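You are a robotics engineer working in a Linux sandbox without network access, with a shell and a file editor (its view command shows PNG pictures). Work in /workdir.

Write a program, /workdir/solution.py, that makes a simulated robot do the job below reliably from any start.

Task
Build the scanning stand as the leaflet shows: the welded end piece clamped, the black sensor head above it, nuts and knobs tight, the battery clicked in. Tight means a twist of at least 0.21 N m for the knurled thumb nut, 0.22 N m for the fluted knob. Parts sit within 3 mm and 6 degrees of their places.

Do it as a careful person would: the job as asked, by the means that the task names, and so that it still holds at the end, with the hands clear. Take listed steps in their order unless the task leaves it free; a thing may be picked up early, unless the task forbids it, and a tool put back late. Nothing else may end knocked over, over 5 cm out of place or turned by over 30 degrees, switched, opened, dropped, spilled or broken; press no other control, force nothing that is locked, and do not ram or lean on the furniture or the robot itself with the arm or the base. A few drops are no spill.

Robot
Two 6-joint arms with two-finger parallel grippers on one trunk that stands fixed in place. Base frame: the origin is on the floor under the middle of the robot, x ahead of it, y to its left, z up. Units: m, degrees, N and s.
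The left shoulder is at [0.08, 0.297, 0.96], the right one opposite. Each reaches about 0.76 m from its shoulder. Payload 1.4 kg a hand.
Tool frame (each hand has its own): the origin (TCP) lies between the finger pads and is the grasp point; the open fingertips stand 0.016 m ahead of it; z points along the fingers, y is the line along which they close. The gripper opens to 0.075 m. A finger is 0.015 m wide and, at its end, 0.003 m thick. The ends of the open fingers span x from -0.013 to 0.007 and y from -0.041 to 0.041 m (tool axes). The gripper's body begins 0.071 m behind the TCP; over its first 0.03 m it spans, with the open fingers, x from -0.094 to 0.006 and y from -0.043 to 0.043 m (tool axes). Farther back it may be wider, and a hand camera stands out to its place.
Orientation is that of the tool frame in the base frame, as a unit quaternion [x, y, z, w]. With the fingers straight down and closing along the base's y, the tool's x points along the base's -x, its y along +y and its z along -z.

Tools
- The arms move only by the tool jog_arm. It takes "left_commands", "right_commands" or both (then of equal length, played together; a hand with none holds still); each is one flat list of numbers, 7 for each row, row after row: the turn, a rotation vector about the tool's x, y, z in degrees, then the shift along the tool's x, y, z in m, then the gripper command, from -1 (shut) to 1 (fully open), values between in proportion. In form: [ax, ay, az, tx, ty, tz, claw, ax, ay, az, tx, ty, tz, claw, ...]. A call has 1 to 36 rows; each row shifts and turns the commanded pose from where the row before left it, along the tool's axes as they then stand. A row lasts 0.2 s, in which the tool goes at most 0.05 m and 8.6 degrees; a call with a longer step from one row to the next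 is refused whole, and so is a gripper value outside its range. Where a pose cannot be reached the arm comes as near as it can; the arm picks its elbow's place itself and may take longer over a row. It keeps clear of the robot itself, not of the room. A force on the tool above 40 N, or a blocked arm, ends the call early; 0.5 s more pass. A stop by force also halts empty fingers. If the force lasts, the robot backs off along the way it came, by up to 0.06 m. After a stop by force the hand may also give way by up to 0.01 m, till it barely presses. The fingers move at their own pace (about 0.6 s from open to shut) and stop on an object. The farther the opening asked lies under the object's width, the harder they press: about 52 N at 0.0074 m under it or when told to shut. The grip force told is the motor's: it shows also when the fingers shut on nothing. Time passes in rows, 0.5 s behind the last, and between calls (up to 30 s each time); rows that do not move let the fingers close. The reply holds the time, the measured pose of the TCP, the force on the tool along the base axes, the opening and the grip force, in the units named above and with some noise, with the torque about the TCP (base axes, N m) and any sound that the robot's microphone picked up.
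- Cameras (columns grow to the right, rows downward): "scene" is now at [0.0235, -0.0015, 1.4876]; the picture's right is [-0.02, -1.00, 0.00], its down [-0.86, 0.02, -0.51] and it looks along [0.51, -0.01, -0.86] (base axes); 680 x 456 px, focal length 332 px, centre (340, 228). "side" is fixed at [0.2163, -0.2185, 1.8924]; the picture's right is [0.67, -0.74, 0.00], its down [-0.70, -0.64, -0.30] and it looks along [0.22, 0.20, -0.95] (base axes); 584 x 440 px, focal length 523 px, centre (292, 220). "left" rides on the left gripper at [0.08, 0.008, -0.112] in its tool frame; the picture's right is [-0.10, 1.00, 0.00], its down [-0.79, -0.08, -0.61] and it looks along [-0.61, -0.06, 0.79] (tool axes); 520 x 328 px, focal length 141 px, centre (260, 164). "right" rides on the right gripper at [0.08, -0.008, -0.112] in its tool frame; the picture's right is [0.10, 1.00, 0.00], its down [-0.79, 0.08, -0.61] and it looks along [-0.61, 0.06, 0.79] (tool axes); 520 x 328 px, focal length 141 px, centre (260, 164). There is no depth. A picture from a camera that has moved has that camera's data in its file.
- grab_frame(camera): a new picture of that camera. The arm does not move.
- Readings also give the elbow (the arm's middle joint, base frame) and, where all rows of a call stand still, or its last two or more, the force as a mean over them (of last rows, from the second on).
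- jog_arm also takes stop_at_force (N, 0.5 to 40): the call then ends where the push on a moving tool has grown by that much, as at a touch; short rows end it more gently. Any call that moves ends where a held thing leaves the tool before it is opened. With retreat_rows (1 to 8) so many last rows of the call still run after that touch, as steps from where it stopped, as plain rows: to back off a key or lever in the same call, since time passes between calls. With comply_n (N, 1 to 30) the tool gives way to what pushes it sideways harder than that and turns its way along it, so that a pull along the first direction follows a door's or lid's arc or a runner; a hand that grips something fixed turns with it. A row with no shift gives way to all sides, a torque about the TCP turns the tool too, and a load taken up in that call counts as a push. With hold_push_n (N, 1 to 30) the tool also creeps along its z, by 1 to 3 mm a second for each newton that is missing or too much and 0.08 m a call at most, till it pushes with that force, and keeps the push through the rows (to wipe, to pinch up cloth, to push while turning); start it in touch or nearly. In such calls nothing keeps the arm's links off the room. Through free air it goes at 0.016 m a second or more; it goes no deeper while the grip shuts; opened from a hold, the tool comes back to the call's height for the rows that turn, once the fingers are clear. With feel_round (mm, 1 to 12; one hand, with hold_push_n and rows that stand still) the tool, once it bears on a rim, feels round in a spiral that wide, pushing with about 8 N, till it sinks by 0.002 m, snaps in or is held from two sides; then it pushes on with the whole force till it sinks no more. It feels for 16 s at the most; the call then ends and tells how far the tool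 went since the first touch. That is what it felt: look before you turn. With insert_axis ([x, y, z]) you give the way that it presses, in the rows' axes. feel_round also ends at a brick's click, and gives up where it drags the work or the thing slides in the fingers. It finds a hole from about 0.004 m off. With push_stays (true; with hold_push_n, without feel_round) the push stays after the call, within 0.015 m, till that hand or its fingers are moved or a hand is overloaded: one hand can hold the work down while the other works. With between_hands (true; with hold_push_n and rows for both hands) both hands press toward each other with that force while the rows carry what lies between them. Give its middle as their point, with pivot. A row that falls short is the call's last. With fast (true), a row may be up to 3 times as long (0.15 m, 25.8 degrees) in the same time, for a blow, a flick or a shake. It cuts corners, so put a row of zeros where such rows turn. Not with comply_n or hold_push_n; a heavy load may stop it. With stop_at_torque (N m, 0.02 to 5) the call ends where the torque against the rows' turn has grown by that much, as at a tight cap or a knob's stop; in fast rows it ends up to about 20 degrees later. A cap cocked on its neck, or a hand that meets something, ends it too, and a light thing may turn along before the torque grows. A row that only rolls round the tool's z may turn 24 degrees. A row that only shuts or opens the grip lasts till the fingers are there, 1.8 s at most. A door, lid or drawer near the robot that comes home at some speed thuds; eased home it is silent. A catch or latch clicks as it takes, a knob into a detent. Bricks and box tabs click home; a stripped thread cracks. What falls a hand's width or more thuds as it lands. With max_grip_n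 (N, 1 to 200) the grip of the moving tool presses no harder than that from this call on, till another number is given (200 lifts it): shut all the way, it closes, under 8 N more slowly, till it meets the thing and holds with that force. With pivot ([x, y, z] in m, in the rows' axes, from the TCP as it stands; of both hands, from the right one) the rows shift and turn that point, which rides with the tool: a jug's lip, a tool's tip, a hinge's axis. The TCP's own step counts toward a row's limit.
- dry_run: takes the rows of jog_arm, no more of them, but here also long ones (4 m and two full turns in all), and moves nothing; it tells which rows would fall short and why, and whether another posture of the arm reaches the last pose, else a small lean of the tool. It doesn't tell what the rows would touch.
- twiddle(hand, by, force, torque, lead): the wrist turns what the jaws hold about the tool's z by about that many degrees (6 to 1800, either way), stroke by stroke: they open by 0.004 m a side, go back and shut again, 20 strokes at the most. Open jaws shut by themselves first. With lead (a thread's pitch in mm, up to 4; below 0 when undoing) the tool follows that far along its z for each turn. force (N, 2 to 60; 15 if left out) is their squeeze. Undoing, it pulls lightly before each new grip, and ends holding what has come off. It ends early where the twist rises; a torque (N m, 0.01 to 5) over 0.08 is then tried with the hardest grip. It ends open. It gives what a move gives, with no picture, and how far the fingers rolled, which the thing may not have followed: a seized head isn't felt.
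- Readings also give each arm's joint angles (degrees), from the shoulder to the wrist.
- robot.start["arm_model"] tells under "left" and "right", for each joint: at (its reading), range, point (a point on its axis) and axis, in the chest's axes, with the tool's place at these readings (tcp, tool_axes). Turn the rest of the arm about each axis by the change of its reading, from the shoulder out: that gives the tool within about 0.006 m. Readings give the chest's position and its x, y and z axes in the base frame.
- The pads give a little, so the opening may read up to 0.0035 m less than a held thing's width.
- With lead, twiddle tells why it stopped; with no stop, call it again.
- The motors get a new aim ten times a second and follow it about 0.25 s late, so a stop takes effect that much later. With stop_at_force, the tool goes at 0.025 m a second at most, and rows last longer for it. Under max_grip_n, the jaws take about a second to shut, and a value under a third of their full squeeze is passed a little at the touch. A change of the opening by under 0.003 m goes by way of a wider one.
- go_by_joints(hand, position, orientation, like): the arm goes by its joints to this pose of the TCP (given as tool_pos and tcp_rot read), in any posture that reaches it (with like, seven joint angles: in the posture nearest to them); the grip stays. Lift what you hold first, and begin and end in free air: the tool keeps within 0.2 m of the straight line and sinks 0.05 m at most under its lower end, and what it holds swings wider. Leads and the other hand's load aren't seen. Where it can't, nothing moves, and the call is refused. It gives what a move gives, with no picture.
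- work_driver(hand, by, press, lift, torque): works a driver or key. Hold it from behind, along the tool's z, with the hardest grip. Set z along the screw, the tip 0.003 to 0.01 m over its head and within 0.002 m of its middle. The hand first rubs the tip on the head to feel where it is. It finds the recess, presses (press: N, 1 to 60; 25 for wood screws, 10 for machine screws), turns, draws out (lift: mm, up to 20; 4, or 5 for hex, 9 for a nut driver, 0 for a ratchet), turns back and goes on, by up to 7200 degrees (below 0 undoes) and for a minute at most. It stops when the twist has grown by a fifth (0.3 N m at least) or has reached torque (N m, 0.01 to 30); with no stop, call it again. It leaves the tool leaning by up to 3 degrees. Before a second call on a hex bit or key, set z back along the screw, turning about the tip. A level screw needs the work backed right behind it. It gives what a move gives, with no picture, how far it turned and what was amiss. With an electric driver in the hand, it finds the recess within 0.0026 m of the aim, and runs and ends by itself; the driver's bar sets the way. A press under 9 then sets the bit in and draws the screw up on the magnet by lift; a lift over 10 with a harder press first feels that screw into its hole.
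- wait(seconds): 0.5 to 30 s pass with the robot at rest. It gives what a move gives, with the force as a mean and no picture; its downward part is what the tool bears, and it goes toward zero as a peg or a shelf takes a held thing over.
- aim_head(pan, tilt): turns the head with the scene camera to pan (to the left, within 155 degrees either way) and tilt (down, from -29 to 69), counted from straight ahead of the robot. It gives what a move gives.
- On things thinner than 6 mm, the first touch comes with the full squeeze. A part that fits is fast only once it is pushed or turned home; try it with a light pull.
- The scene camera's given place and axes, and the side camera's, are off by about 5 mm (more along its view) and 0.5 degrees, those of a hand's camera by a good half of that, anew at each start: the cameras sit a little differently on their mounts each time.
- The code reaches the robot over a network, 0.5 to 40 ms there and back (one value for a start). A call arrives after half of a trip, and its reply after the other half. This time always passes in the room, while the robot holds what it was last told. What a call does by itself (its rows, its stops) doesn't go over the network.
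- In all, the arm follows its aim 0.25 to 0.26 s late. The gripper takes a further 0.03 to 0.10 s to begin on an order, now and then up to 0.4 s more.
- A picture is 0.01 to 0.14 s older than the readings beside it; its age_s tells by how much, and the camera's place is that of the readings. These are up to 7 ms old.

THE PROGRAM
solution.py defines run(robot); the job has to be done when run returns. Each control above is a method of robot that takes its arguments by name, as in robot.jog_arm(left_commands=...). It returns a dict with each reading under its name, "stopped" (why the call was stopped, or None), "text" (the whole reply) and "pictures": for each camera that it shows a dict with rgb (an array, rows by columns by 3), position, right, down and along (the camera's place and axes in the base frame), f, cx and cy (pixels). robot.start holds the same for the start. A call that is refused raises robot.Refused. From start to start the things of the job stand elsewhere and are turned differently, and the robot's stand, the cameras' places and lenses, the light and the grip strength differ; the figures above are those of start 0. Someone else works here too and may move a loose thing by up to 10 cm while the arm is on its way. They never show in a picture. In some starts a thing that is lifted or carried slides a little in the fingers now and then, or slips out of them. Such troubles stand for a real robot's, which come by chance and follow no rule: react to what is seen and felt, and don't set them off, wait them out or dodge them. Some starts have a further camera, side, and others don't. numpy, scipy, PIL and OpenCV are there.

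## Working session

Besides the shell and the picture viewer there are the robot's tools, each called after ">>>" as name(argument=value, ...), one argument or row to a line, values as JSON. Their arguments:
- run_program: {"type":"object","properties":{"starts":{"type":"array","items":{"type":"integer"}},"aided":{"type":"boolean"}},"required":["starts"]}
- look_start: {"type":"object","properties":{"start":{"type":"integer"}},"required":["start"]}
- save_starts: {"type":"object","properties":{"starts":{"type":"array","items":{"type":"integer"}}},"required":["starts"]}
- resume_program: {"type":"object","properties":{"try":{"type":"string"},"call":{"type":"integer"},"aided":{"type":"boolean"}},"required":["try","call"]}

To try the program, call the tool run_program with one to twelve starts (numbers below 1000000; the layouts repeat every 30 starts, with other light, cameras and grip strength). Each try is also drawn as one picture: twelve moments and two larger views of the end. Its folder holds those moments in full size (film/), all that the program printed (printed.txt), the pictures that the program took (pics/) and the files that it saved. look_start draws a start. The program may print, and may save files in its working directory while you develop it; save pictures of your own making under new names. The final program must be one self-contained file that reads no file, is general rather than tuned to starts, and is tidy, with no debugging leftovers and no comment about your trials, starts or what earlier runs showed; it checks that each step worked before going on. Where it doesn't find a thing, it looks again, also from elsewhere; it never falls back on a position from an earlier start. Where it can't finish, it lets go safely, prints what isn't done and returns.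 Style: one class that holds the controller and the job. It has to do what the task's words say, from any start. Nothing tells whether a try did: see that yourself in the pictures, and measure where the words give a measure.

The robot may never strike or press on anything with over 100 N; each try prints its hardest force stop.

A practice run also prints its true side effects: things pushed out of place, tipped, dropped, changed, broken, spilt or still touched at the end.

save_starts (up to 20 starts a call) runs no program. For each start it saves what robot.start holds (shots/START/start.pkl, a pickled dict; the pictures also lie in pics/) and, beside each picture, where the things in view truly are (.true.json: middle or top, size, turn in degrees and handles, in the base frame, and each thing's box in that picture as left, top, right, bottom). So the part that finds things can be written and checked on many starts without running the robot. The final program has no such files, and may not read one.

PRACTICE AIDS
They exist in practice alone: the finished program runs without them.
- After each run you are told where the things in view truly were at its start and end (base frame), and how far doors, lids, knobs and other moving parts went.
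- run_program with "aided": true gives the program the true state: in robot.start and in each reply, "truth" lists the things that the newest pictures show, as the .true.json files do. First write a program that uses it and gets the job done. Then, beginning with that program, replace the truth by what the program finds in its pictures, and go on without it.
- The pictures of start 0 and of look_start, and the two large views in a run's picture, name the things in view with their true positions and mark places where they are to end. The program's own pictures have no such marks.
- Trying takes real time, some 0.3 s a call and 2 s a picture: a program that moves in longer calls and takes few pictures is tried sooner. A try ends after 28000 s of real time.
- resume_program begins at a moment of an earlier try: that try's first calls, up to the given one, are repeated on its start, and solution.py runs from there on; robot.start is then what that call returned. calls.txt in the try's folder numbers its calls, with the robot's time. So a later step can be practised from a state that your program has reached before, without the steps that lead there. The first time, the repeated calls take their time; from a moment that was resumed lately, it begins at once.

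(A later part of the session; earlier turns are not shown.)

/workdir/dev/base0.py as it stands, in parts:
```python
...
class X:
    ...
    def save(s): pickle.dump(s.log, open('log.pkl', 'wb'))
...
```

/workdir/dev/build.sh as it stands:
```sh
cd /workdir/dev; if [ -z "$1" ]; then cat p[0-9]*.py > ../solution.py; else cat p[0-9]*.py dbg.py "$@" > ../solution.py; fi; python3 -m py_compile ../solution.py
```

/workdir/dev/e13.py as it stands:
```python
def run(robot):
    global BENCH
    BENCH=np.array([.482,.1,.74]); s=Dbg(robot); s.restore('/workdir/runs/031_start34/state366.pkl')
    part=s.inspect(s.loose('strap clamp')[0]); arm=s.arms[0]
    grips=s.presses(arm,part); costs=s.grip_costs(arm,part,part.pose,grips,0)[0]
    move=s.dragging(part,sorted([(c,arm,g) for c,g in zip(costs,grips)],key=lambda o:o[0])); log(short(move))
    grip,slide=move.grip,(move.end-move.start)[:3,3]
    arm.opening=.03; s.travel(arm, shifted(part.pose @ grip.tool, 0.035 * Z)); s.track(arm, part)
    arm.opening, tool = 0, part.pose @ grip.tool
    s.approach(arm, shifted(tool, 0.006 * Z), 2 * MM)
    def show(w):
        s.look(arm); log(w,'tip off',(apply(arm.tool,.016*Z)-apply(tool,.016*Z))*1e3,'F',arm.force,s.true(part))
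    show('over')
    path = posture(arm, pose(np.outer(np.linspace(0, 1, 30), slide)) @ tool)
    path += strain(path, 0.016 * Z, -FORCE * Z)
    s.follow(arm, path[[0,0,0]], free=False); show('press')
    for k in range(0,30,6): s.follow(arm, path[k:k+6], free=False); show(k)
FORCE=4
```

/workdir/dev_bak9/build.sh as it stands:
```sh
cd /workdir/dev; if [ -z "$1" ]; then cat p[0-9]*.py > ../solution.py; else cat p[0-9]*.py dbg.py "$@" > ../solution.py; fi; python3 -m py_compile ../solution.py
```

View /workdir/runs/042_start122/film.png

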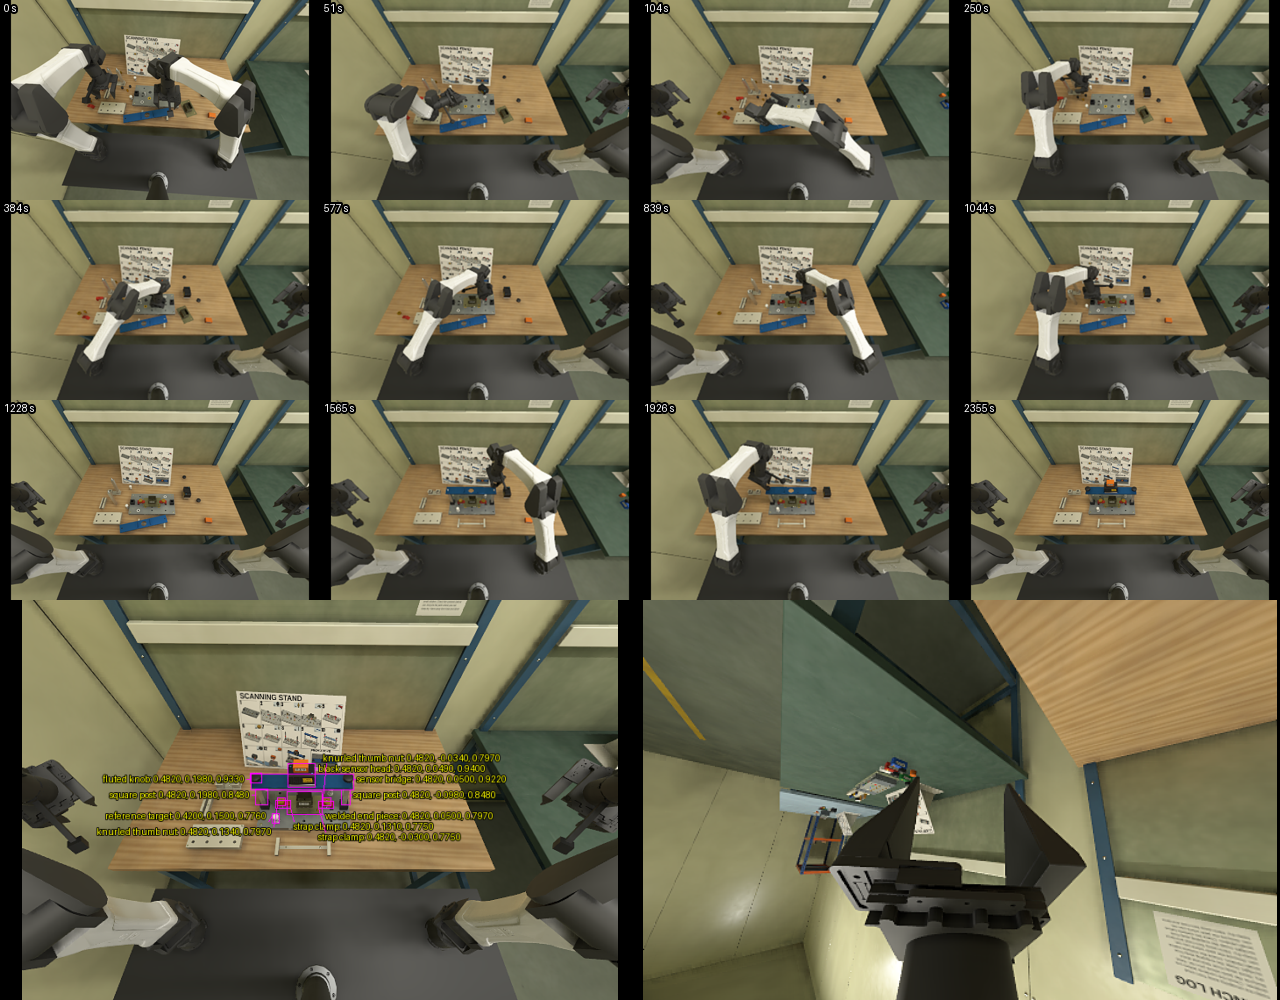

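```bash
cd /workdir; rm -f v/*; cat > dev/ends.py <<'E'
from PIL import Image, ImageDraw
import glob,sys
runs=sorted(glob.glob(f'/workdir/runs/{sys.argv[1]}_start*'))
W,H=420,330
im=Image.new('RGB',(W*4,H*3))
for i,r in enumerate(runs):
    f=sorted(glob.glob(r+'/film/*'))[-1]
    a=Image.open(f).convert('RGB').crop((215,100,425,265)).resize((W,H),Image.LANCZOS)
    ImageDraw.Draw(a).text((3,3),r.split('/')[-1],fill=(255,255,0))
    im.paste(a,(i%4*W,i//4*H))
im.save('/workdir/v/a.png')
E
python3 dev/ends.py 042
```

```text
(no output)
```

View /workdir/v/a.png

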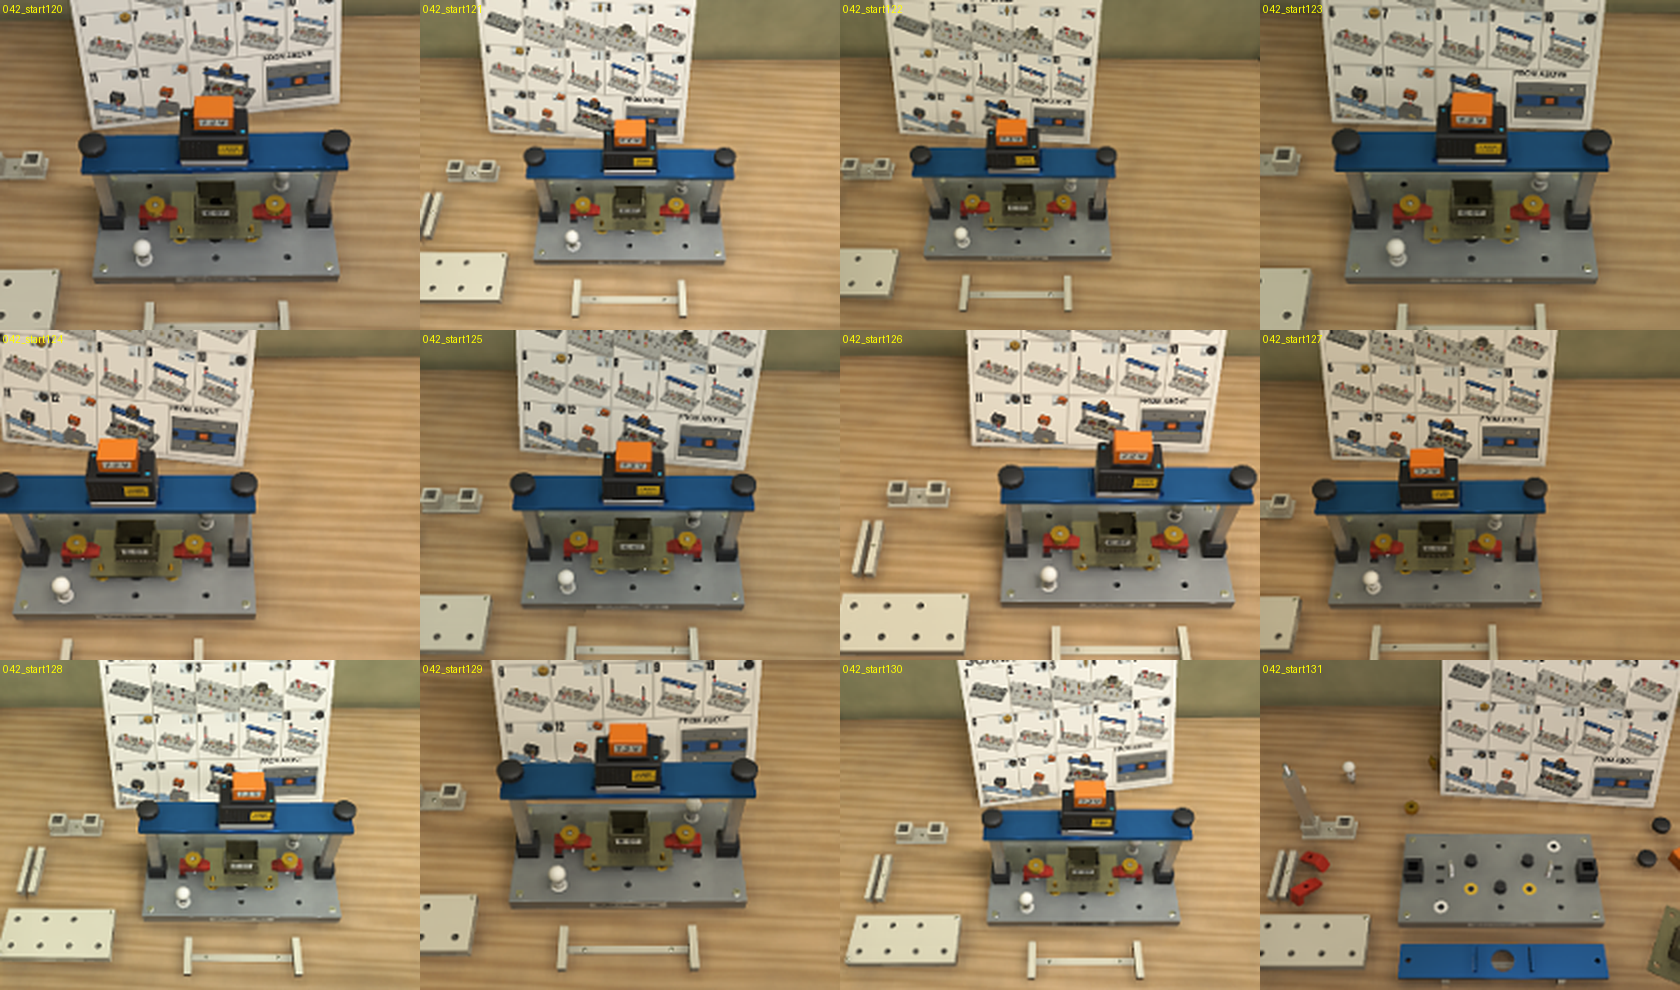

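```bash
cd /workdir; cp solution.py clean_042.py; rm -rf dev_bak10; mkdir dev_bak10; cp dev/*.py dev/*.sh dev_bak10/; cd dev; cat p82_plan.py p83_handle.py p86_fetch.py
```

```text
    # -------------------------------------------------------- planning

    def pose_costs(self, arm, tools, width, lift, bodies, fussy=0):
        """How awkward it is to grip at each of these tool poses and to come and go from above."""
        costs = np.full(len(tools), np.inf)
        postures = posture(arm, np.array([shifted(tools, up * Z)
                                          for up in (0, 6 * MM, lift / 2, lift)]))
        within = leeway(arm, postures).min(0) > 0
        if within.any():
            postures = postures[:, within]
            free = arm_room(arm, postures, width + 10 * MM, bodies, enough=0.016)
            cost = (3 * ramp(free[1:].min(0), 0.016, 0) ** 3
                    + 2 * ramp(leeway(arm, postures).min(0), 15, 0) ** 2
                    + (2 + 6 * fussy ** 3) * ramp(postures[..., 2].min(0) - STRAIGHT, 45, 5) ** 2)
            costs[within] = np.where(free.min(0) > 0.8 * MM, cost, np.inf)
        return costs

    def grip_costs(self, arm, part, frame, grips, fussy=1):
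        """For each grip on the part at this pose, the least cost and the tool's pose for it."""
        bodies, lift = self.bodies(arm, part, alone=True), part.kind.depth + 0.01
        tools = frame @ part.kind.twins @ np.array([grip.tool for grip in grips])[:, None]
        costs = np.zeros(tools.shape[:2]) + [[grip.cost] for grip in grips]
        for width in {grip.width for grip in grips}:
            alike = [grip.width == width for grip in grips]
            costs[alike] += self.pose_costs(arm, tools[alike].reshape(-1, 4, 4), width, lift,
                                            bodies, fussy).reshape(sum(alike), -1)
        sight = angle(apply(tools, EYE) - frame[:3, 3], Z)
        costs += fussy * ((sight - 35) / 45) ** 2 + (angle(tools[..., :3, 2], -Z) / 70) ** 2
        return costs.min(1), tools[np.arange(len(grips)), costs.argmin(1)]

    def stations(self, part, rests, count=9):
        """Free poses, on the table or the plate, in which the part can rest for a new grip."""
        shape, bodies = part.kind.shape, self.bodies(None, part, alone=True)
        spots = corners_of(np.arange(-0.185, 0.2, 0.015), np.arange(-0.54, 0.55, 0.015), (0,))
        spots += self.chance.uniform(-0.007, 0.007, 3)
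        spots[:, 2] = ground_height(spots)
        free, stations = np.zeros(len(spots)), []
        for level in (0, DECK * MM):
            on = np.isclose(spots[:, 2], level)
            free[on] = room(spots[on, None] + np.outer((0.004, 0.025, 0.05), Z), 0,
                            higher_than(level, bodies), 0.12)
        merit = (np.minimum(free, shape.radius + 0.025) - 0.05 * apart(spots, -0.08 * X)
                 + self.chance.uniform(0, 0.002, len(spots)))
        rims = spots[:, None] + rim(20, 0, count=8) * MM
        merit[(np.ptp(ground_height(rims), axis=1) > 0) | ~on_table(spots, -0.04)] = -1
        for _ in range(count):
            spot = spots[np.argmax(merit)]
            merit[apart(spots, spot) < 0.075] = -1
            frames = shifted(np.array([frame for frame, _ in rest_poses(part.kind, rests, 22.5)]),
                             spot)
            points = apply(frames, shape.points)
            feet = points[..., 2] < spot[2] + MM
            tall = points[..., 2].max(1) > 0.1
            borne = (np.isclose(ground_height(points), spot[2]) & on_table(points, -0.012)
                     & (apart(points[..., None, :], UNEVEN).min(-1) > 0.008))
            spare = room(apply(frames, shape.marks), 0, higher_than(spot[2], bodies))
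            costs = 1 - 30 * spare + 2 * (frames[:, 2, 2] < 0.9) + 5 * tall
            new = np.abs(points - apply(part.pose, shape.points)).max((1, 2)) > 0.015
            firm = (borne | ~feet).all(1) & (spare > 0.008) & new & (~tall | on_table(spot, -0.12))
            stations += [Record(pose=frame, depth=0, seat=None, cost=cost)
                         for frame, cost in zip(frames[firm], costs[firm])]
        return stations

    def holders(self, part):
        """Empty holes of the plate, or the rack, in which the part can wait for a new grip."""
        frames, depth = [], part.kind.depth
        if part.name in PEGS:
            frames = pose(np.c_[SPARE_HOLES, [PEG_FOOT] * 4] * MM)
        elif part.name == 'square post':
            frames = part.kind.seats
        elif part.name == 'sensor bridge':
            frames, depth = [BRIDGE_RACK], 0
        return [Record(pose=frame, depth=depth, seat=None, cost=0) for frame in frames
                if all(apart(other.pose[:3, 3], frame[:3, 3]) > 0.02 for other in self.parts)]

    def move(self, arm, part, grip, target):
        """The move of a part to a target with this grip, with the part's pose at both ends."""
        start, end = (self.grip_costs(arm, part, frame, [grip], fussy)[1][0]
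                      @ inverse(grip.tool) for frame, fussy in ((part.pose, 0.5), (target.pose, 1)))
        return Record(arm=arm, grip=grip, start=start, end=end, depth=target.depth,
                      seat=target.seat)

    def plan(self, part, goal):
        """The first move on the cheapest way of a part to its goal, with new grips in between."""
        kind, targets = part.kind, [Record(pose=part.pose, cost=0)]
        costs = [[self.grip_costs(arm, part, part.pose, kind.grips, 0.5)[0] for arm in self.arms]]
        stages = ((lambda: [goal], 2.2 * MOVE_COST),
                  (lambda: self.holders(part) or self.stations(part, kind.rests[:1]),
                   6 * MOVE_COST),
                  (lambda: self.stations(part, kind.rests[:2]), np.inf),
                  (lambda: self.stations(part, kind.rests), np.inf))
        for more, enough in stages if np.min(costs) < np.inf else ():
            targets += more()
            costs += [[self.grip_costs(arm, part, one.pose, kind.grips)[0] for arm in self.arms]
                      for one in targets[len(costs):]]
            table = np.array(costs)
            moves = np.array([(table + row).min((1, 2)) + MOVE_COST + one.cost
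                              for row, one in zip(table, targets)])
            total, then = dijkstra(moves, indices=1, return_predecessors=True)
            if total[0] < enough:
                arm, grip = np.unravel_index((table[0] + table[then[0]]).argmin(), table.shape[1:])
                return self.move(self.arms[arm], part, kind.grips[grip], targets[then[0]])
        return None


    # -------------------------------------------------------- handling

    def approach(self, arm, tool, within=0.8 * MM):
        """Glides to a pose, and makes up for what friction leaves undone."""
        outward = 0.004 * unit((tool - arm.foot)[:3, 3] * (1, 1, 0))
        tool = self.stretched(arm, shifted(tool, -outward), outward)
        for _ in range(3):
            self.glide(arm, tool)
            if np.linalg.norm(arm.tool[:3, 3] - tool[:3, 3]) < within:
                break

    def track(self, arm, part):
        """Looks whether a part is still where it was, and refines its pose."""
        shots = self.shots([self.look(arm)], part)
        turn = 0.01 if part.kind.round and abs(part.pose[2, 2]) > 0.95 else 2
        best = fit([shots[0][::2]], part.kind.shape, part.pose,
                   np.diag([2 * MM, 2 * MM, MM, 0.3, 0.3, turn]), (5, 4, 3, 2, 2, 2))
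        if best.count > 30 and likeness(*shots[0][:2], part.kind, best.pose, shots[0][2])[0] < 0:
            self.lose(part, 'has been moved')
        part.pose = best.pose
        return best

    def grasp(self, part, move):
        arm, grip, part.pose = move.arm, move.grip, move.start
        self.take_turn(arm)
        tool, bodies = part.pose @ grip.tool, self.bodies(arm, part)
        out = way_out(part, grip)
        hover = self.stretched(arm, tool, max(top_of(part) + 0.022 - tool[2, 3], 0.025) * out)
        way = posture(arm, between(tool, hover, (0, 0.5, 1)))
        arm.opening = max((min(grip.width + more * MM, WIDE_OPEN) for more in (24, 17, 10)),
                          key=lambda gap: arm_room(arm, way, gap, bodies, enough=0.005).min() // MM)
        self.travel(arm, hover)
        for short in (0.008 if grip.firm else 0.025, 0):
            self.track(arm, part)
            self.approach(arm, shifted(part.pose @ grip.tool, short * out),
                          1.5 * MM + short * grip.firm)
        opening = arm.opening
        self.open_to(arm, 0, max_grip_n=200)
        if arm.gap > grip.width + 0.004:
            self.open_to(arm, opening)
            self.approach(arm, shifted(arm.tool, 0.003 * Z))
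            self.open_to(arm, 0)
        if abs(arm.gap - grip.width + MM) > 0.005:
            self.lose(part, 'is not between the fingers')
        hold = inverse(arm.tool) @ part.pose
        point, across = apply(hold, grip.point), hold[:3, :3] @ grip.tool[:3, 1]
        centring = pose(-point[1] * Y, unit(np.cross(across, Y)) * angle(across, Y))
        arm.part, arm.hold, arm.grip = part, about(point, centring) @ hold, grip

    def pick(self, part, move):
        self.grasp(part, move)
        self.lift(move.arm, part.kind.depth + 0.01, step=0.008)

    def check_hold(self, arm, slack=1.0):
        """Looks how the part sits in the fingers; its distance from the camera does not show."""
        part, view = arm.part, self.look(arm)
        axes, freedom = arm.tool[:3, :3], np.zeros((6, 5))
        turns = axes * (0.6, 2.0, 0.01 if part.kind.round else 0.5)
        lever = middle_of(part) - apply(part.pose, arm.grip.point)
        freedom[:3, 0] = unit(np.cross(axes[:, 1], middle_of(part) - view.pose[:3, 3])) * 1.5 * MM
        freedom[:3, 1] = axes[:, 1] * 0.5 * MM
        freedom[:, 2:] = np.r_[np.cross(np.radians(turns.T), lever).T, turns]
        down, fits = unit(axes[:, 1] * axes[2, 1] - Z), []
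        shape, screens = part.kind.shape, view.robot + self.bodies(arm)[1:]
        for slide in np.arange(0, min(0.32 * shape.radius, 0.025), 0.003):
            one = fit([(view, screens)], shape, shifted(part.pose, slide * down), freedom * slack,
                      (5, 4, 3, 2, 2, 2))
            edges = outline(view, shape, one.pose, screens)
            support = edge_support(view, one.pose, *edges) if len(edges[0]) else 0
            fits.append((one.count * (one.found + support - 1) - slack * one.amounts @ one.amounts
                         - 8 * (slide > 0), one))
        best = max(fits, key=lambda one: one[0])[1]
        arm.hold = inverse(arm.tool) @ best.pose
        self.locate(arm)
        return best

    def carry(self, arm, frame, height, **options):
        """Glides the held part to this height over a pose."""
        self.glide(arm, shifted(frame, height * Z) @ inverse(arm.hold), step=0.004, **options)

    def lay_down(self, arm, goal):
        self.carry(arm, goal, 0.005)
        self.carry(arm, goal, 0, free=False)
        self.bear(arm, shifted(goal, offset(arm.part, goal)), -1.5 * Z)
        if offset(arm.part, goal)[2] > 0.009:
            raise RuntimeError(f'the {arm.part.name} cannot be set down here')

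    def place(self, move):
        """Ends a move; a part that slips out at its goal is looked for there first."""
        arm, part = move.arm, move.arm.part
        self.check_hold(arm)
        tool = move.end @ inverse(arm.hold)
        self.travel(arm, self.stretched(arm, tool, (move.depth + 0.012) * Z))
        self.check_hold(arm)
        try:
            (self.insert if move.depth else self.lay_down)(arm, move.end)
            self.release(arm)
        finally:
            if not arm.part:
                self.drop_from_list(part)
                self.parts.append(part)
                part.pose, part.berthed = move.end, move.depth > 0
        if move.seat is not None:
            self.confirm(arm, part)
            part.seat = move.seat

    def sitting(self, views, part):
        """The part's measured pose if the views show it where it is meant to be, else None."""
        shots = self.shots(views, part)
        best = fit([shot[::2] for shot in shots], part.kind.shape, part.pose,
                   np.diag([1.5 * MM, 1.5 * MM, 3 * MM, 2, 2, 0.01 if part.kind.round else 2]),
                   (5, 4, 3, 2, 2, 2))
        score = np.mean([likeness(view, maps, part.kind, best.pose, screens)[0]
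                         for view, maps, screens in shots])
        near = (np.linalg.norm(apply(best.pose, part.kind.shape.middle) - middle_of(part)) < 0.004
                and np.linalg.norm(turn_between(part.pose, best.pose)) < 5.5)
        return best.pose if near and score > 0.1 else None

    def confirm(self, arm, part):
        """Looks whether a part sits in its seat; one that carries others is measured for them."""
        if part.name == 'battery' and self.clicked:
            return
        if part.name not in CARRIERS and self.sitting([self.look(arm)], part) is not None:
            return
        seen = self.sitting(self.close_views(middle_of(part), part.kind.shape.radius, part), part)
        if seen is None:
            raise RuntimeError(f'the {part.name} does not sit in its place')
        if part.name in CARRIERS:
            level = pose((seen - part.pose)[:3, 3] * (1, 1, 0), turn_between(part.pose, seen) * Z)
            change = about(part.pose[:3, 3], level)
            part.pose, self.carrier = change @ part.pose, change @ self.carrier

    def release(self, arm):
        part = arm.part
        self.bear(arm, part.pose, 0 * Z)
        arm.part = None
        self.open_to(arm, arm.gap + 0.012)
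        clear = np.clip(top_of(part) + 0.022 - arm.tool[2, 3], 0.02, 0.1)
        self.glide(arm, self.stretched(arm, arm.tool, clear * way_out(part, arm.grip)))

    def put_down(self, arm):
        """Sets the held part down at the handiest free place."""
        part = arm.part
        targets = self.holders(part) + self.stations(part, part.kind.rests[:2])
        grip = Record(**{**vars(arm.grip), 'tool': inverse(arm.hold)})
        costs = [self.grip_costs(arm, part, one.pose, [grip])[0][0] + one.cost
                 + self.chance.uniform(0, 2) for one in targets]
        self.place(self.move(arm, part, grip, targets[np.argmin(costs)]))


    # -------------------------------------------------------- fetching

    def reaches(self, arm, part, skin):
        """Free tool poses of all sorts that have their fingertips at the part."""
        count, uniform, found = 30000, self.chance.uniform, np.zeros((0, 4, 4))
        spots, bodies = apply(part.pose, skin), self.bodies(arm, part, alone=True)
        for _ in range(12):
            tools = (spin(Z, heading(middle_of(part) - arm.foot[:3, 3]))
                     @ spin(Y, uniform(-95, 10, count)) @ spin(X, self.chance.normal(0, 22, count))
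                     @ spin(Z, uniform(-117, 117, count)) @ FINGERS_DOWN)
            turns = squaring(tools, part) * uniform(0.4, 1.2, (count, 1)).clip(0, 1)
            places = self.chance.choice(spots, (2, count)).mean(0)
            tools = pose(places, turns) @ tools @ pose(-0.012 * Z)
            tools = tools[leeway(arm, posture(arm, tools)) > 0][:4000]
            spare = arm_room(arm, posture(arm, tools), 0, bodies, enough=2 * MM)
            found = np.r_[found, tools[spare > MM]]
            if not 0 < len(found) < 3000:
                break
        return found

    def odd_grips(self, arm, part):
        """Grips from any side on a part that lies out of reach of its usual ones."""
        def clear(grip, play, bodies):
            balls = hand_balls(0, min(round(grip.width / MM) + play, 75))
            steps = np.outer((0, 0.005, 0.01, 0.02), way_out(part, grip))[:, None]
            centres = apply(part.pose @ grip.tool, balls[:, :3]) + steps
            return room(centres, balls[:, 3], bodies, 2 * MM).min() > MM

        skin, around = skin_of(part.kind.shape), self.bodies(arm, part, alone=True)
        grips = [grip for tool in inverse(part.pose) @ self.reaches(arm, part, skin)
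                 if (grip := pinch(skin, tool)) and (grip.firm or top_of(part) > TALL)]
        free = (grip for grip in sorted(grips, key=lambda one: one.cost)
                if clear(grip, 17, [(part.kind.shape, part.pose)]) and clear(grip, 10, around))
        return list(islice(free, 100))

    def presses(self, arm, part):
        """The back of a shut finger laid on a low part, with its tip as far beyond as may be."""
        skin, back, grips = apply(part.pose, skin_of(part.kind.shape)), inverse(part.pose), []
        tilts, rolls, beyond = corners_of(range(50, 76, 2), (-101, -90, -79, 79, 90, 101),
                                          np.array([22, 16, 10, 4, -4, -12]) * MM).T
        hands = (pose(np.outer(2.5 * MM + 0.15 * beyond, Z)) @ spin(Y, -tilts) @ spin(Z, rolls)
                 @ FINGERS_DOWN @ pose(np.outer(beyond, (0.35, 0, 1)) - 0.016 * Z))
        turns = heading(middle_of(part) - arm.foot[:3, 3]) + np.arange(-30, 31, 10)
        for turn in turns if top_of(part) < TALL else ():
            heights = skin @ (Z + 0.3 * spin(Z, turn)[:3, 0])
            spot = skin[heights > heights.max() - MM].mean(0)
            tools = pose(spot, turn * Z) @ hands
            best = np.argmin(self.pose_costs(arm, tools, 0, 0.02, self.bodies(arm, part, True))
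                             - 400 * beyond)
            grips.append(Record(width=0, cost=15 - 200 * beyond[best], point=apply(back, spot),
                                tool=back @ tools[best], firm=False))
        return grips

    def best_grips(self, part, known=()):
        """The ways, as (cost, arm, grip), to get hold of a part as it lies, the handiest first."""
        options = []
        for arm in self.arms:
            grips = [*part.kind.grips, *known, *self.odd_grips(arm, part), *self.presses(arm, part)]
            costs = self.grip_costs(arm, part, part.pose, grips, 0)[0]
            options += [(cost, arm, grip) for cost, grip in zip(costs, grips)]
        return sorted(options, key=lambda one: one[0])

    def handiness(self, part, frame):
        """The cost of the best usual grip on the part at this pose."""
        return min(self.grip_costs(arm, part, frame, part.kind.grips, 0)[0].min()
                   for arm in self.arms)

    def threatened(self, part):
        """Whether the stand, as it grows, will get in the way of the hand that takes this part."""
        fixtures, names = self.fixtures, list(KINDS)
        self.fixtures = fixtures + [(KINDS[name].shape, seat)
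                                    for name in names[:names.index(part.name)]
                                    for seat in KINDS[name].seats]
        later = self.handiness(part, part.pose)
        if later > 3:
            later = self.best_grips(part)[0][0]
        self.fixtures = fixtures
        return later > 3 and self.best_grips(part)[0][0] < later - 2

    def lifting(self, part, options):
        """A move, with one of these grips, to a place beside the plate where the part is handy."""
        stations = [one for one in self.stations(part, part.kind.rests[:2], 30) + self.holders(part)
                    if not ground_height(one.pose[None, :3, 3])]
        for cost, arm, grip in [one for one in options if one[2].firm and one[0] < np.inf][:8]:
            costs = [self.grip_costs(arm, part, one.pose, [grip], 0)[0][0] + one.cost
                     for one in stations]
            for k in np.argsort(costs)[:40]:
                if costs[k] < np.inf and self.handiness(part, stations[k].pose) < 2:
                    return Record(**vars(self.move(arm, part, grip, stations[k])), cost=cost)
        return None

    def remoteness(self, part):
        """A grid of slides, and how far the part is after each from a near and open place."""
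        grid = corners_of(np.arange(-0.39, 0.07, 0.013), np.arange(-0.26, 0.27, 0.013), (0,))
        spare = room(apply(pose(grid) @ part.pose, part.kind.shape.marks), 0,
                     higher_than(0, self.fixtures))
        steps, places = apart(grid[:, None], grid), grid + middle_of(part)
        costs = steps * (steps < 0.03) * (1 + 8 * ramp(spare, 0.03, 0) ** 3)
        reach = np.min([apart(places, arm.foot[:3, 3]) for arm in self.arms], 0)
        good = (reach < 0.43) & (spare > 0.015) & on_table(places, -0.025)
        return grid, dijkstra(costs, indices=np.flatnonzero(good), min_only=True)

    def dragging(self, part, options):
        """The slide over the table, with one of these grips, that brings the part nearest.

        A round part is drawn only a short way and nearly along the finger, since it may roll.
        """
        longest, widest = (0.05, 45) if part.kind.round else (0.125, 105)
        (grid, remoteness), choices = self.remoteness(part), [Record(cost=np.inf, grip=None)]
        for cost, arm, grip in [one for one in options if not one[2].firm and one[0] < np.inf][:7]:
            bodies = self.bodies(arm, part, alone=True)
            inward = heading(arm.foot[:3, 3] - middle_of(part))
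            for way in spin(Z, inward + np.arange(-widest, widest + 1, 15))[:, :3, 0]:
                slides = np.outer(np.arange(0, longest, 0.008), way)
                spare = room(apply(pose(slides) @ part.pose, part.kind.shape.marks), 0,
                             higher_than(0, bodies))
                costs = self.pose_costs(arm, drawing(arm, part, grip, slides), grip.width, 0.02,
                                        bodies)
                free = (spare > min(spare[0], 0.012) - MM) & np.isfinite(costs)
                left = remoteness[apart(slides[:, None], grid).argmin(1)]
                gains = (left[0] - left) * np.cumprod(free)
                if gains.max() > 0.012:
                    choices.append(Record(arm=arm, grip=grip, start=part.pose,
                                          end=shifted(part.pose, slides[gains.argmax()]),
                                          cost=cost + 3 - 5 * gains.max() / longest))
        return min(choices, key=lambda one: one.cost)

    def drag(self, part, move):
        """Draws a part over the table, between the fingers or under them."""
        arm, grip, slide = move.arm, move.grip, (move.end - move.start)[:3, 3]
        if grip.width:
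            self.grasp(part, move)
            self.glide(arm, shifted(arm.tool, slide + 2 * MM * Z), step=0.004, free=False)
            self.release(arm)
            return
        self.take_turn(arm)
        arm.opening = 0.03
        self.travel(arm, shifted(part.pose @ grip.tool, 0.035 * Z))
        self.track(arm, part)
        arm.opening, tools = 0, drawing(arm, part, grip, np.outer(np.linspace(0, 1, 30), slide))
        self.approach(arm, shifted(tools[0], 0.006 * Z), 2 * MM)
        path = posture(arm, tools)
        path += strain(path, 0 * Z, -(PUSH + 1.5 * part.kind.weight) * Z)
        self.follow(arm, path, free=False)
        part.pose = shifted(part.pose, slide)
        self.glide(arm, shifted(tools[-1], 0.035 * Z), step=0.003, free=False)

    def way_nearer(self, part, known=(), without=()):
        """The best lift or slide of an awkward part, as if some other parts were not there."""
        parts = self.parts
        self.parts = [one for one in parts if not any(one is other for other in without)]
        try:
            options = self.best_grips(part, known)
            return (options[0][2].firm and self.lifting(part, options)
                    or self.dragging(part, options))
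        finally:
            self.parts = parts

    @staticmethod
    def obstacle(part, move, others):
        """The one of the other parts, if any, that is most in the way of this move."""
        frames = between(move.start, move.end, np.linspace(0, not move.grip.firm, 8))
        joints = posture(move.arm, frames @ move.grip.tool)
        load = np.insert(apply(inverse(move.grip.tool), part.kind.shape.marks), 3, 0.007, 1)
        rooms = [(arm_room(move.arm, joints, move.grip.width + 0.01, [(one.kind.shape, one.pose)],
                           load).clip(0, None) + np.arange(8) * 0.1 * MM).min() for one in others]
        return others[np.argmin(rooms)] if min(rooms, default=1) < 0.008 else None

    def fetch(self, part, *waiting):
        """Brings an awkward part nearer, or first takes away what is in the way."""
        waiting = [middle_of(part), *waiting]
        others = [one for one in self.loose()
                  if apart(middle_of(one), waiting).min() > 0.012 and len(waiting) < 3]
        ideal = self.way_nearer(part, without=others)
        move = self.way_nearer(part, known=[ideal.grip] if ideal.grip else [])
        if ideal.cost < move.cost - 2 and (obstacle := self.obstacle(part, ideal, others)):
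            self.fetch(self.inspect(obstacle), *waiting)
        elif not move.grip:
            raise RuntimeError(f'no hand can get at the {part.name}')
        elif move.grip.firm:
            self.pick(part, move)
            self.place(move)
        else:
            self.drag(part, move)
```

```bash
cd /workdir/dev; cat p70_motion.py; cat e12.py; cat dbg.py
```

```text
# -------------------------------------------------------------- the job

WIDE_OPEN = 0.075
MOVE_COST = 2.5
PUSH = 2.5
RUN_UP = 0.003
OVERHEAD = 0.085
FIRM_TWIST = 0.48
TALL = 0.06


class StandBuilder:
    """Finds the parts, and puts them together in the leaflet's order."""

    def __init__(self, robot):
        self.robot = robot
        self.mishaps = (RuntimeError, LookupError, ValueError, robot.Refused)
        self.chance = np.random.default_rng(0)
        self.fixtures = [(TABLE, ORIGIN), (PLATE, ORIGIN), (RACKS, ORIGIN)]
        self.trunk = []
        self.parts = []
        self.scene_pose = None
        self.before = None
        self.lost = {}
        self.carrier = ORIGIN
        self.clicked = False
        self.arms = [self.new_arm('left', 1), self.new_arm('right', -1)]
        self.read(robot.start)

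    def new_arm(self, name, side):
        stand = pose((0.06, 0.3 * side, 0.96))
        return Record(name=name, side=side, stand=stand, foot=stand, mount=None, errors=USUAL,
                      spread=np.diag(DOUBT ** 2), joints=None, command=None, synced=False,
                      drag=np.array([-DRAG, DRAG]), ways=np.zeros(6), opening=WIDE_OPEN,
                      signs=(-side, 1, 1, 1, side, side), part=None, hold=None)

    # ---------------------------------------------------------- moving

    def read(self, reply):
        """Takes the readings of a reply into the arms' state."""
        self.clicked |= 'snap' in reply.get('text', '').partition('heard')[2]
        for arm in self.arms:
            arm.gap = max(0.0, reply[f'{arm.name}_finger_gap'])
            arm.force = np.array(reply.get(f'{arm.name}_mean force')
                                 or reply[f'{arm.name}_wrist_force'])
            arm.moment = np.array(reply[f'{arm.name}_moment'])
            angles = np.delete(reply[f'{arm.name}_joint angles'], 2)
            tool = chain((angles - ZERO_READINGS) * arm.signs)[-1]
            tool[:3, 3] = reply[f'{arm.name}_tool_pos'] - arm.stand[:3, 3]
            before, arm.joints = arm.joints, joints_for(tool)
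            if arm.command is None:
                arm.command, arm.synced = arm.joints, False
            if before is not None:
                self.forget(arm, np.exp(-np.abs(arm.joints - before).max() / 20))
            arm.sides = np.tanh((arm.command - arm.joints) / DRAG * 2)
            self.locate(arm)
        return reply

    @staticmethod
    def locate(arm):
        arm.tool = true_tool(arm, arm.errors)
        arm.posture = arm.joints + joint_errors(arm.errors, arm.joints, arm.sides)
        if arm.part:
            arm.part.pose = arm.tool @ arm.hold

    @staticmethod
    def forget(arm, kept):
        """Lets the part of the hand's error that follows no rule fade to this share."""
        share = np.ones_like(DOUBT)
        share[WANDER] = kept
        arm.errors = arm.errors * share
        arm.spread = arm.spread * np.outer(share, share) + np.diag((1 - share ** 2) * DOUBT ** 2)

    def send(self, arm, commands, **options):
        """Plays these joint commands, one or more rows each; returns the last reply.

        A nearly straight elbow is moved slowly, since the hand then lags its readings.
        """
        if not arm.synced:
            self.sync(arm)
        commands = np.array([arm.command, *np.clip(commands, LOWEST - RESERVE, HIGHEST + RESERVE)])
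        claw = float(np.clip(2 * arm.opening / WIDE_OPEN - 1, -1, 1))
        aims, rows = chain(commands)[-1], []
        lags = np.abs(np.diff(straightness(commands[:, 2] - STRAIGHT))) * 14
        for aim, goal, lag in zip(aims, aims[1:], lags):
            count = 1 + int(max(np.linalg.norm(goal[:3, 3] - aim[:3, 3]) / 0.048, lag,
                                np.linalg.norm(turn_between(aim, goal)) / 8.4))
            steps = between(aim, goal, np.arange(count + 1) / count)
            rows += [[*turn_between(ORIGIN, change), *change[:3, 3], claw]
                     for change in inverse(steps[:-1]) @ steps[1:]]
        for first in range(0, len(rows), 36):
            flat = np.ravel(rows[first:first + 36]).tolist()
            reply = self.robot.jog_arm(**{f'{arm.name}_commands': flat}, **options)
            if reply['stopped']:
                break
        arm.command = None if reply['stopped'] else commands[-1]
        self.read(reply)
        if arm.part and arm.gap < max(arm.grip.width - 0.007, MM):
            part, arm.part = arm.part, None
            self.lose(part, 'slipped out of the fingers')
        return reply

    def sync(self, arm):
        """Gives the arm an absolute command, so that it is known where the next rows start."""
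        aim = arm.stand @ chain(arm.command)[-1]
        elbow_up = (arm.command + (0, -5, 10, -5, 0, 0)) * arm.signs + ZERO_READINGS
        try:
            self.read(self.robot.go_by_joints(
                hand=arm.name, position=aim[:3, 3].tolist(),
                orientation=Rotation.from_matrix(aim[:3, :3]).as_quat().tolist(),
                like=np.insert(elbow_up, 2, 0).tolist()))
            arm.synced = True
        except self.robot.Refused:
            arm.synced = False

    @staticmethod
    def leads(arm, postures, ways):
        """How far the command must lead the readings, for friction and for what the hand holds."""
        lead = arm.drag.mean(0) + ways * (arm.drag[1] - arm.drag[0]) / 2
        if arm.part:
            kind = arm.part.kind
            lead = lead + strain(postures, apply(arm.hold, kind.shape.middle), kind.weight * Z)
        return lead

    def follow(self, arm, path, free=True, **options):
        """Moves through these true postures.

        In free air the friction is learnt from how far the joints trail at the end.
        """
        if leeway(arm, path[-1]) < min(leeway(arm, arm.posture) - 3, -4.5):
            raise RuntimeError(f'the {arm.name} arm does not reach so far')
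        ways = []
        for step in np.diff(path, axis=0, prepend=[arm.posture]):
            arm.ways = np.clip(arm.ways + step / DRAG * 6, -1, 1)
            ways.append(arm.ways)
        readings = path - joint_errors(arm.errors, path - arm.errors[OFFSET], np.array(ways))
        commands = readings + self.leads(arm, path, np.array(ways))
        reply = self.send(arm, [*commands, commands[-1]], **options)
        if free and reply['stopped']:
            raise RuntimeError(f"the {arm.name} arm was {reply['stopped']}")
        if free and np.linalg.norm((chain(readings[-1])[-1] - chain(arm.joints)[-1])[:3, 3]) > 0.03:
            arm.command, arm.synced = arm.joints, False
            raise RuntimeError(f'the {arm.name} arm fell short of its way')
        if free:
            weights = np.clip([-arm.ways, arm.ways], 0, 1)
            arm.drag = np.clip(arm.drag + 0.5 * weights * (readings[-1] - arm.joints),
                               [-2.5 * DRAG, -0.3 * DRAG], [0.3 * DRAG, 2.5 * DRAG])
        return reply

    def bear(self, arm, frame, force, rows=2):
        """Commands the held part to this pose, and so far beyond it as to exert this force."""
        tool = frame @ inverse(arm.hold)
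        aim, lower = posture(arm, np.array([tool, shifted(tool, -2 * MM * Z)]))
        arm.ways = np.clip((lower - aim) / DRAG * 6, -1, 1)
        command = (aim - joint_errors(arm.errors, arm.joints, arm.ways)
                   + self.leads(arm, aim, arm.ways)
                   + strain(aim, apply(arm.hold, arm.part.kind.tip), force))
        return self.send(arm, np.linspace(arm.command, command, rows + 1)[1:])

    def glide(self, arm, tool, step=0.012, **options):
        """Moves the tool straight to this pose."""
        count = 1 + int(max(np.linalg.norm(tool[:3, 3] - arm.tool[:3, 3]) / step,
                            np.linalg.norm(turn_between(arm.tool, tool)) / 6))
        tools = between(arm.tool, tool, np.arange(1, count + 1) / count)
        return self.follow(arm, posture(arm, tools), **options)

    def lift(self, arm, height, **options):
        self.glide(arm, self.stretched(arm, arm.tool, height * Z), **options)

    def open_to(self, arm, opening, **options):
        arm.opening = min(opening, WIDE_OPEN)
        return self.send(arm, [arm.command] * 2, **options)

    def bodies(self, arm=None, without=None, alone=False):
        """All that may stand in the way of this arm, or in a camera's view."""
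        skipped = (without, arm and arm.part)
        unseen = [part for name, part in self.lost.items() if arm and name == 'square post']
        return (self.fixtures + (self.trunk if arm else [])
                + [(part.kind.shape, part.pose) for part in self.parts + unseen
                   if not any(part is other for other in skipped)]
                + [body for other in self.arms if other is not arm and not alone
                   for body in arm_bodies(other)])

    def travel(self, arm, tool):
        """Moves the tool to this pose, round everything on the bench."""
        self.sync(arm)
        corners = self.route(arm, tool)
        places = chain(corners)[-1][:, :3, 3]
        rows = np.maximum(np.linalg.norm(np.diff(places, axis=0), axis=1) / 0.04,
                          np.abs(np.diff(corners, axis=0)).max(1) / 8)
        marks = np.r_[0, np.cumsum(rows + 1e-6)]
        count = int(marks[-1]) + 4
        pace = np.minimum(np.minimum(np.arange(count), np.arange(count)[::-1]) + 1, 3)
        stops = np.cumsum(pace) / pace.sum() * marks[-1]
        self.follow(arm, np.stack([np.interp(stops, marks, one) for one in corners.T], 1))

    def route(self, arm, tool, strays=0):
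        """The corners, as postures, of a short way with room to spare."""
        bodies, gap, load = self.bodies(arm), max(arm.gap, arm.opening), np.zeros((0, 4))
        if arm.part:
            points = apply(arm.hold, arm.part.kind.shape.marks)
            load = np.c_[points, np.full(len(points), 2 * MM)]
        ends = np.array([arm.posture, posture(arm, tool)])
        at_ends = arm_room(arm, ends, gap, bodies, load)
        nodes = np.vstack([self.detours(arm, end, strays) for end in ends])
        nodes = np.r_[ends, nodes[arm_room(arm, nodes, gap, bodies, load) > 0.004]]
        places = chain(nodes)[-1][:, :3, 3]
        low = ramp(arm_room(arm, nodes, gap, bodies[:1], load, OVERHEAD), OVERHEAD, 0.04)
        lengths = (np.linalg.norm(places[:, None] - places, axis=2) + 0.03
                   + np.abs(nodes[:, None] - nodes).max(2) * 0.002)

        @cache
        def spare(first, second):
            count = 3 + int(lengths[first, second] / 0.012)
            postures = np.linspace(nodes[first], nodes[second], count)
            away = np.linalg.norm(chain(postures)[-1][:, None, :3, 3] - places[:2], axis=2)
            free = arm_room(arm, postures, gap, bodies, load)
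            return np.where(free > (at_ends - MM + 0.15 * away).min(1), np.inf, free).min()

        for wanted in (0.022, 0.012, 0.004):
            costs = lengths + 2 * np.maximum(low[:, None], low) * apart(places[:, None], places)
            while True:
                earlier = dijkstra(costs, indices=1, return_predecessors=True)[1]
                if earlier[0] < 0:
                    break
                way = [0]
                while way[-1] != 1:
                    way.append(earlier[way[-1]])
                tight = next((leg for leg in zip(way, way[1:]) if spare(*leg) < wanted), None)
                if tight is None:
                    return nodes[way]
                costs[tight] = costs[tight[::-1]] = 0
        if strays:
            raise LookupError(f'the {arm.name} arm finds no free way')
        return self.route(arm, tool, strays=60)

    def detours(self, arm, joints, strays):
        """Postures above and behind this one, also with the wrist straight, and some at random."""
        tool, plain = true_chain(arm, joints * [(1, 1, 1, 1, 1, 1), (1, 1, 1, 1, 0, 0)])[-1]
        shifts = pose([up * Z - back * spin(Z, joints[0])[:3, 0]
                       for up in (0.03, 0.08, 0.14, 0.21, 0.3) for back in (0, 0.04, 0.11, 0.22)])
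        nudges = pose(self.chance.normal(-0.03 * Z, (0.03, 0.01, 0.02), (strays, 3)),
                      self.chance.normal(0, (5, 15, 5), (strays, 3)))
        postures = posture(arm, np.r_[shifts @ tool, shifts @ plain, tool @ nudges])
        return postures[leeway(arm, postures) > 0]

    @staticmethod
    def stretched(arm, tool, shift):
        """This tool pose shifted by so much, or as far as the arm gets."""
        tools = pose(np.outer(np.linspace(0, 1, 13), shift)) @ tool
        return tools[np.cumprod(leeway(arm, posture(arm, tools[1:])) > -1.5).sum()]

    def parking(self, arm):
        return arm.foot @ chain(np.array([48 * arm.side, -3, 9, -42, 0, 0.0]))[-1]

    def park(self, arm):
        if np.linalg.norm(arm.tool[:3, 3] - self.parking(arm)[:3, 3]) > 0.04:
            self.travel(arm, self.parking(arm))

class Over(BaseException): pass
def run(robot):
    global BENCH
    P=[t['centre'] for t in robot.start.get('truth') or [] if t['name']=='square post']
    BENCH=np.array([round(P[0][0]-.595,2)+.482,round(min(p[1] for p in P)-.286,2),.74]) if P else np.zeros(3); log('bench',BENCH*1e3)
    s=Dbg(robot); fit_part=s.fit_part; rec=s.recover
    def capped(*a):
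        if s.robot.t>CAP: raise Over
        s.checkpoint(); fit_part(*a)
    def recover():
        rec()
        if s.robot.t>CAP: raise Over
    s.fit_part=capped; s.recover=recover
    try:
        s.build()
        log('END',s.robot.t)
    except Over: log('OVER',s.robot.t)
    except Exception: log(traceback.format_exc())
CAP=4000


import pickle, time, builtins, traceback
np.set_printoptions(precision=1,suppress=True,linewidth=200,floatmode='fixed')
T0 = time.time(); _f = open('out.txt', 'w')
def log(*a): builtins.print(*a, file=_f, flush=True)
def six(T): return np.r_[T[:3,3]*1e3,turn_between(ORIGIN,T)]
class Spy:
    def __init__(s, r): s.r = r; s.start = r.start; s.Refused = r.Refused; s.n = 0; s.t = 0; s.truth = []; s.last = None
    def __getattr__(s, name):
        def call(**k):
            out = getattr(s.r, name)(**k); s.n += 1; s.t = out.get('t', s.t)
            if name == 'grab_frame': s.truth = out.get('truth') or []
            else: s.last = out
            return out
        return call
def short(x):
    if isinstance(x, Record): return getattr(x, 'name', None) or (f'found {x.found:.2f}/{x.count} amt {x.amounts}' if hasattr(x, 'found') else f'{x.arm.name} grip{six(x.grip.tool)} -> {six(x.end)} seat {getattr(x,"seat",0)} c{getattr(x,"cost",0):.1f} q{posture(x.arm,x.end@x.grip.tool)}' if hasattr(x,'end') else f'grip{six(x.tool)}' if hasattr(x, 'width') else f'target{six(x.pose)} seat {x.seat}' if hasattr(x, 'seat') else 'R')
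    if isinstance(x, np.ndarray): return str(six(x) if x.shape == (4, 4) else x * 1e3)
    if isinstance(x, (list, tuple)): return ' '.join(short(y) for y in x)
    return f'{x:.4g}' if isinstance(x, float) else '' if callable(x) or isinstance(x, dict) or x is None else str(x)
class Dbg(StandBuilder):
    def __init__(s, robot): super().__init__(Spy(robot)); s.file = open('log.pkl', 'wb'); s.k = 0; s.depth = 0
    def keep(s, view, **more):
        d = {k: v for k, v in vars(view).items() if k in ('pose', 'focal', 'centre', 'anchored')}
        d['png'] = cv2.imencode('.png', view.rgb.astype(np.uint8))[1]
        d.update(n=s.robot.n, truth=s.robot.truth, parts=[(p.name, p.pose, p.seat) for p in s.parts], leaflet=s.fixtures[-1][1],
                 held=[(a.part.name, a.part.pose) for a in s.arms if a.part],
                 arms=[{k: v for k, v in vars(a).items() if k not in ('part', 'spread')} for a in s.arms], **more)
        pickle.dump(d, s.file); s.file.flush(); s.k += 1
    def look(s, arm, far=False):
        before = arm.tool; v = super().look(arm, far)
        log('  ' * s.depth + f'look#{s.k}', arm.name[0], *([np.r_[(arm.tool[:3,3]-before[:3,3])*1e3, turn_between(before, arm.tool)]] if v.anchored else []))
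        s.keep(v, cam=arm.name); return v
    def overview(s):
        v = super().overview(); log('  ' * s.depth + f'scene#{s.k}'); s.keep(v, cam='scene'); return v
    def read(s, r):
        extra = [l for l in r.get('text', '').split('\n') if l and not l.startswith(('t:', 'left_', 'right_', 'chest', 'head pan', 'stops so far')) and 'allow a turn' not in l]
        if hasattr(s, 'k') and (extra or r.get('stopped')): log('  ' * s.depth + f'!! n{s.robot.n}', r.get('stopped'), '|', ' / '.join(extra)[:400])
        return super().read(r)
    def bear(s, arm, frame, force, rows=2):
        r = super().bear(arm, frame, force, rows); g = getattr(s, 'goal', None)
        if g is not None: log('  ' * s.depth + 'b', force, '>', np.r_[offset(arm.part, g) * 1e3, turn_between(g, arm.part.pose)], f'{arm.force[2]:.1f}')
        return r
    def follow(s, arm, path, free=True, **o):
        d = arm.drag.copy(); r = super().follow(arm, path, free, **o)
        if free and arm.part and arm.part.kind.weight > .9:
            v = strain(arm.posture, apply(arm.hold, arm.part.kind.shape.middle), Z); log('  ' * s.depth + f'weight {((arm.command - arm.joints - arm.ways * DRAG) / DRAG) @ (v / DRAG) / ((v / DRAG) @ (v / DRAG)):.1f}')
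        return r
    def twist(s, arm, part):
        t = super().twist(arm, part); log('  ' * s.depth + f'twist {t:.2f}'); return t
    def height_on_stud(s, arm, part, seat):
        h = super().height_on_stud(arm, part, seat); log('  ' * s.depth + f'height {h*1e3:.1f} t{s.robot.t:.0f}', [(t['centre'][2], t['yaw']) for t in s.robot.truth if t['name'] == part.name and t['centre'][2] > .78]); return h
    def place(s, move):
        s.goal = move.end; a = move.arm
        log('  ' * s.depth + f'place n{s.robot.n} t{s.robot.t:.0f} gap {a.gap*1e3:.1f} force', a.force, 'hold err', six(a.hold @ a.grip.tool)); super().place(move)
    def check_hold(s, arm, slack=1.):
        b = super().check_hold(arm, slack); g = getattr(s, 'goal', ORIGIN)
        log('  ' * s.depth + 'hold', short(b), '>', np.r_[offset(arm.part, g) * 1e3, turn_between(g, arm.part.pose)], f'{arm.force[2]:.1f}'); return b
    def sitting(s, views, part):
        r = super().sitting(views, part)
        log('  ' * s.depth + f'sitting {part.name} {r is not None}', '' if r is None else np.r_[-offset(part, r) * 1e3, turn_between(part.pose, r)], s.true(part)); return r
    def true(s, part):
        T = [(np.array(t['centre']) - BENCH, t['yaw']) for t in s.robot.truth if t['name'] == part.name]
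        c, y = min(T, key=lambda t: np.linalg.norm(t[0] - middle_of(part)), default=(None, 0))
        return '' if c is None else f'true-mine {(c - middle_of(part)) * 1e3} yaw {y}'
    def measure(s, views, part):
        super().measure(views, part); log('  ' * s.depth + 'measured', part.name, six(part.pose), f'{part.score:.1f}', s.true(part))
    def checkpoint(s):
        s.read(s.robot.wait(seconds=.5))
        P = list({id(p): p for p in s.parts + list(s.lost.values())}.values())
        for p in P: del p.kind
        pickle.dump({k: v for k, v in vars(s).items() if k not in ('robot', 'file', 'k', 'depth', 'mishaps', 'before') and not callable(v)}, open(f'state{s.robot.n}.pkl', 'wb')); log('CHECKPOINT', s.robot.n, f'real {time.time() - T0:.0f} cpu {time.process_time():.0f}')
        for p in s.parts + list(s.lost.values()): p.kind = KINDS[p.name]
    def restore(s, path):
        vars(s).update(pickle.load(open(path, 'rb'))); s.robot.n = int(path.split('state')[-1][:-4])
        for p in s.parts + list(s.lost.values()): p.kind = KINDS[p.name]
        for a in s.arms: a.signs = (-a.side, 1, 1, 1, a.side, a.side)
        s.read(s.robot.start)
def traced(name, entry):
    def call(s, *a, **k):
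        if entry: log('  ' * s.depth + f'{name} n{s.robot.n} t{s.robot.t:.0f}', short(a))
        s.depth += entry
        try: out = getattr(StandBuilder, name)(s, *a, **k)
        except Exception as e:
            if not hasattr(e, 'told'): e.told = 1; log('  ' * s.depth + 'RAISED', name, repr(e), '' if type(e) in (RuntimeError, LookupError) else traceback.format_exc())
            raise
        finally: s.depth -= entry
        if short(out): log('  ' * (s.depth + entry) + name + ' ->', short(out))
        return out
    if hasattr(StandBuilder, name): setattr(Dbg, name, call)
for _n in 'calibrate inspect enter plan pick insert release screw recover confirm fetch survey fit_part hook sink put_down drag snap let_go'.split(): traced(_n, 1)
for _n in 'track lifting dragging park lay_out prepare guesses'.split(): traced(_n, 0)
```

```bash
cd /workdir/dev; sed 's/^CAP=4000/CAP=800/' e12.py > e13.py; sh build.sh e13.py; tail -2 ../solution.py
```

```text
    except Exception: log(traceback.format_exc())
CAP=800
```

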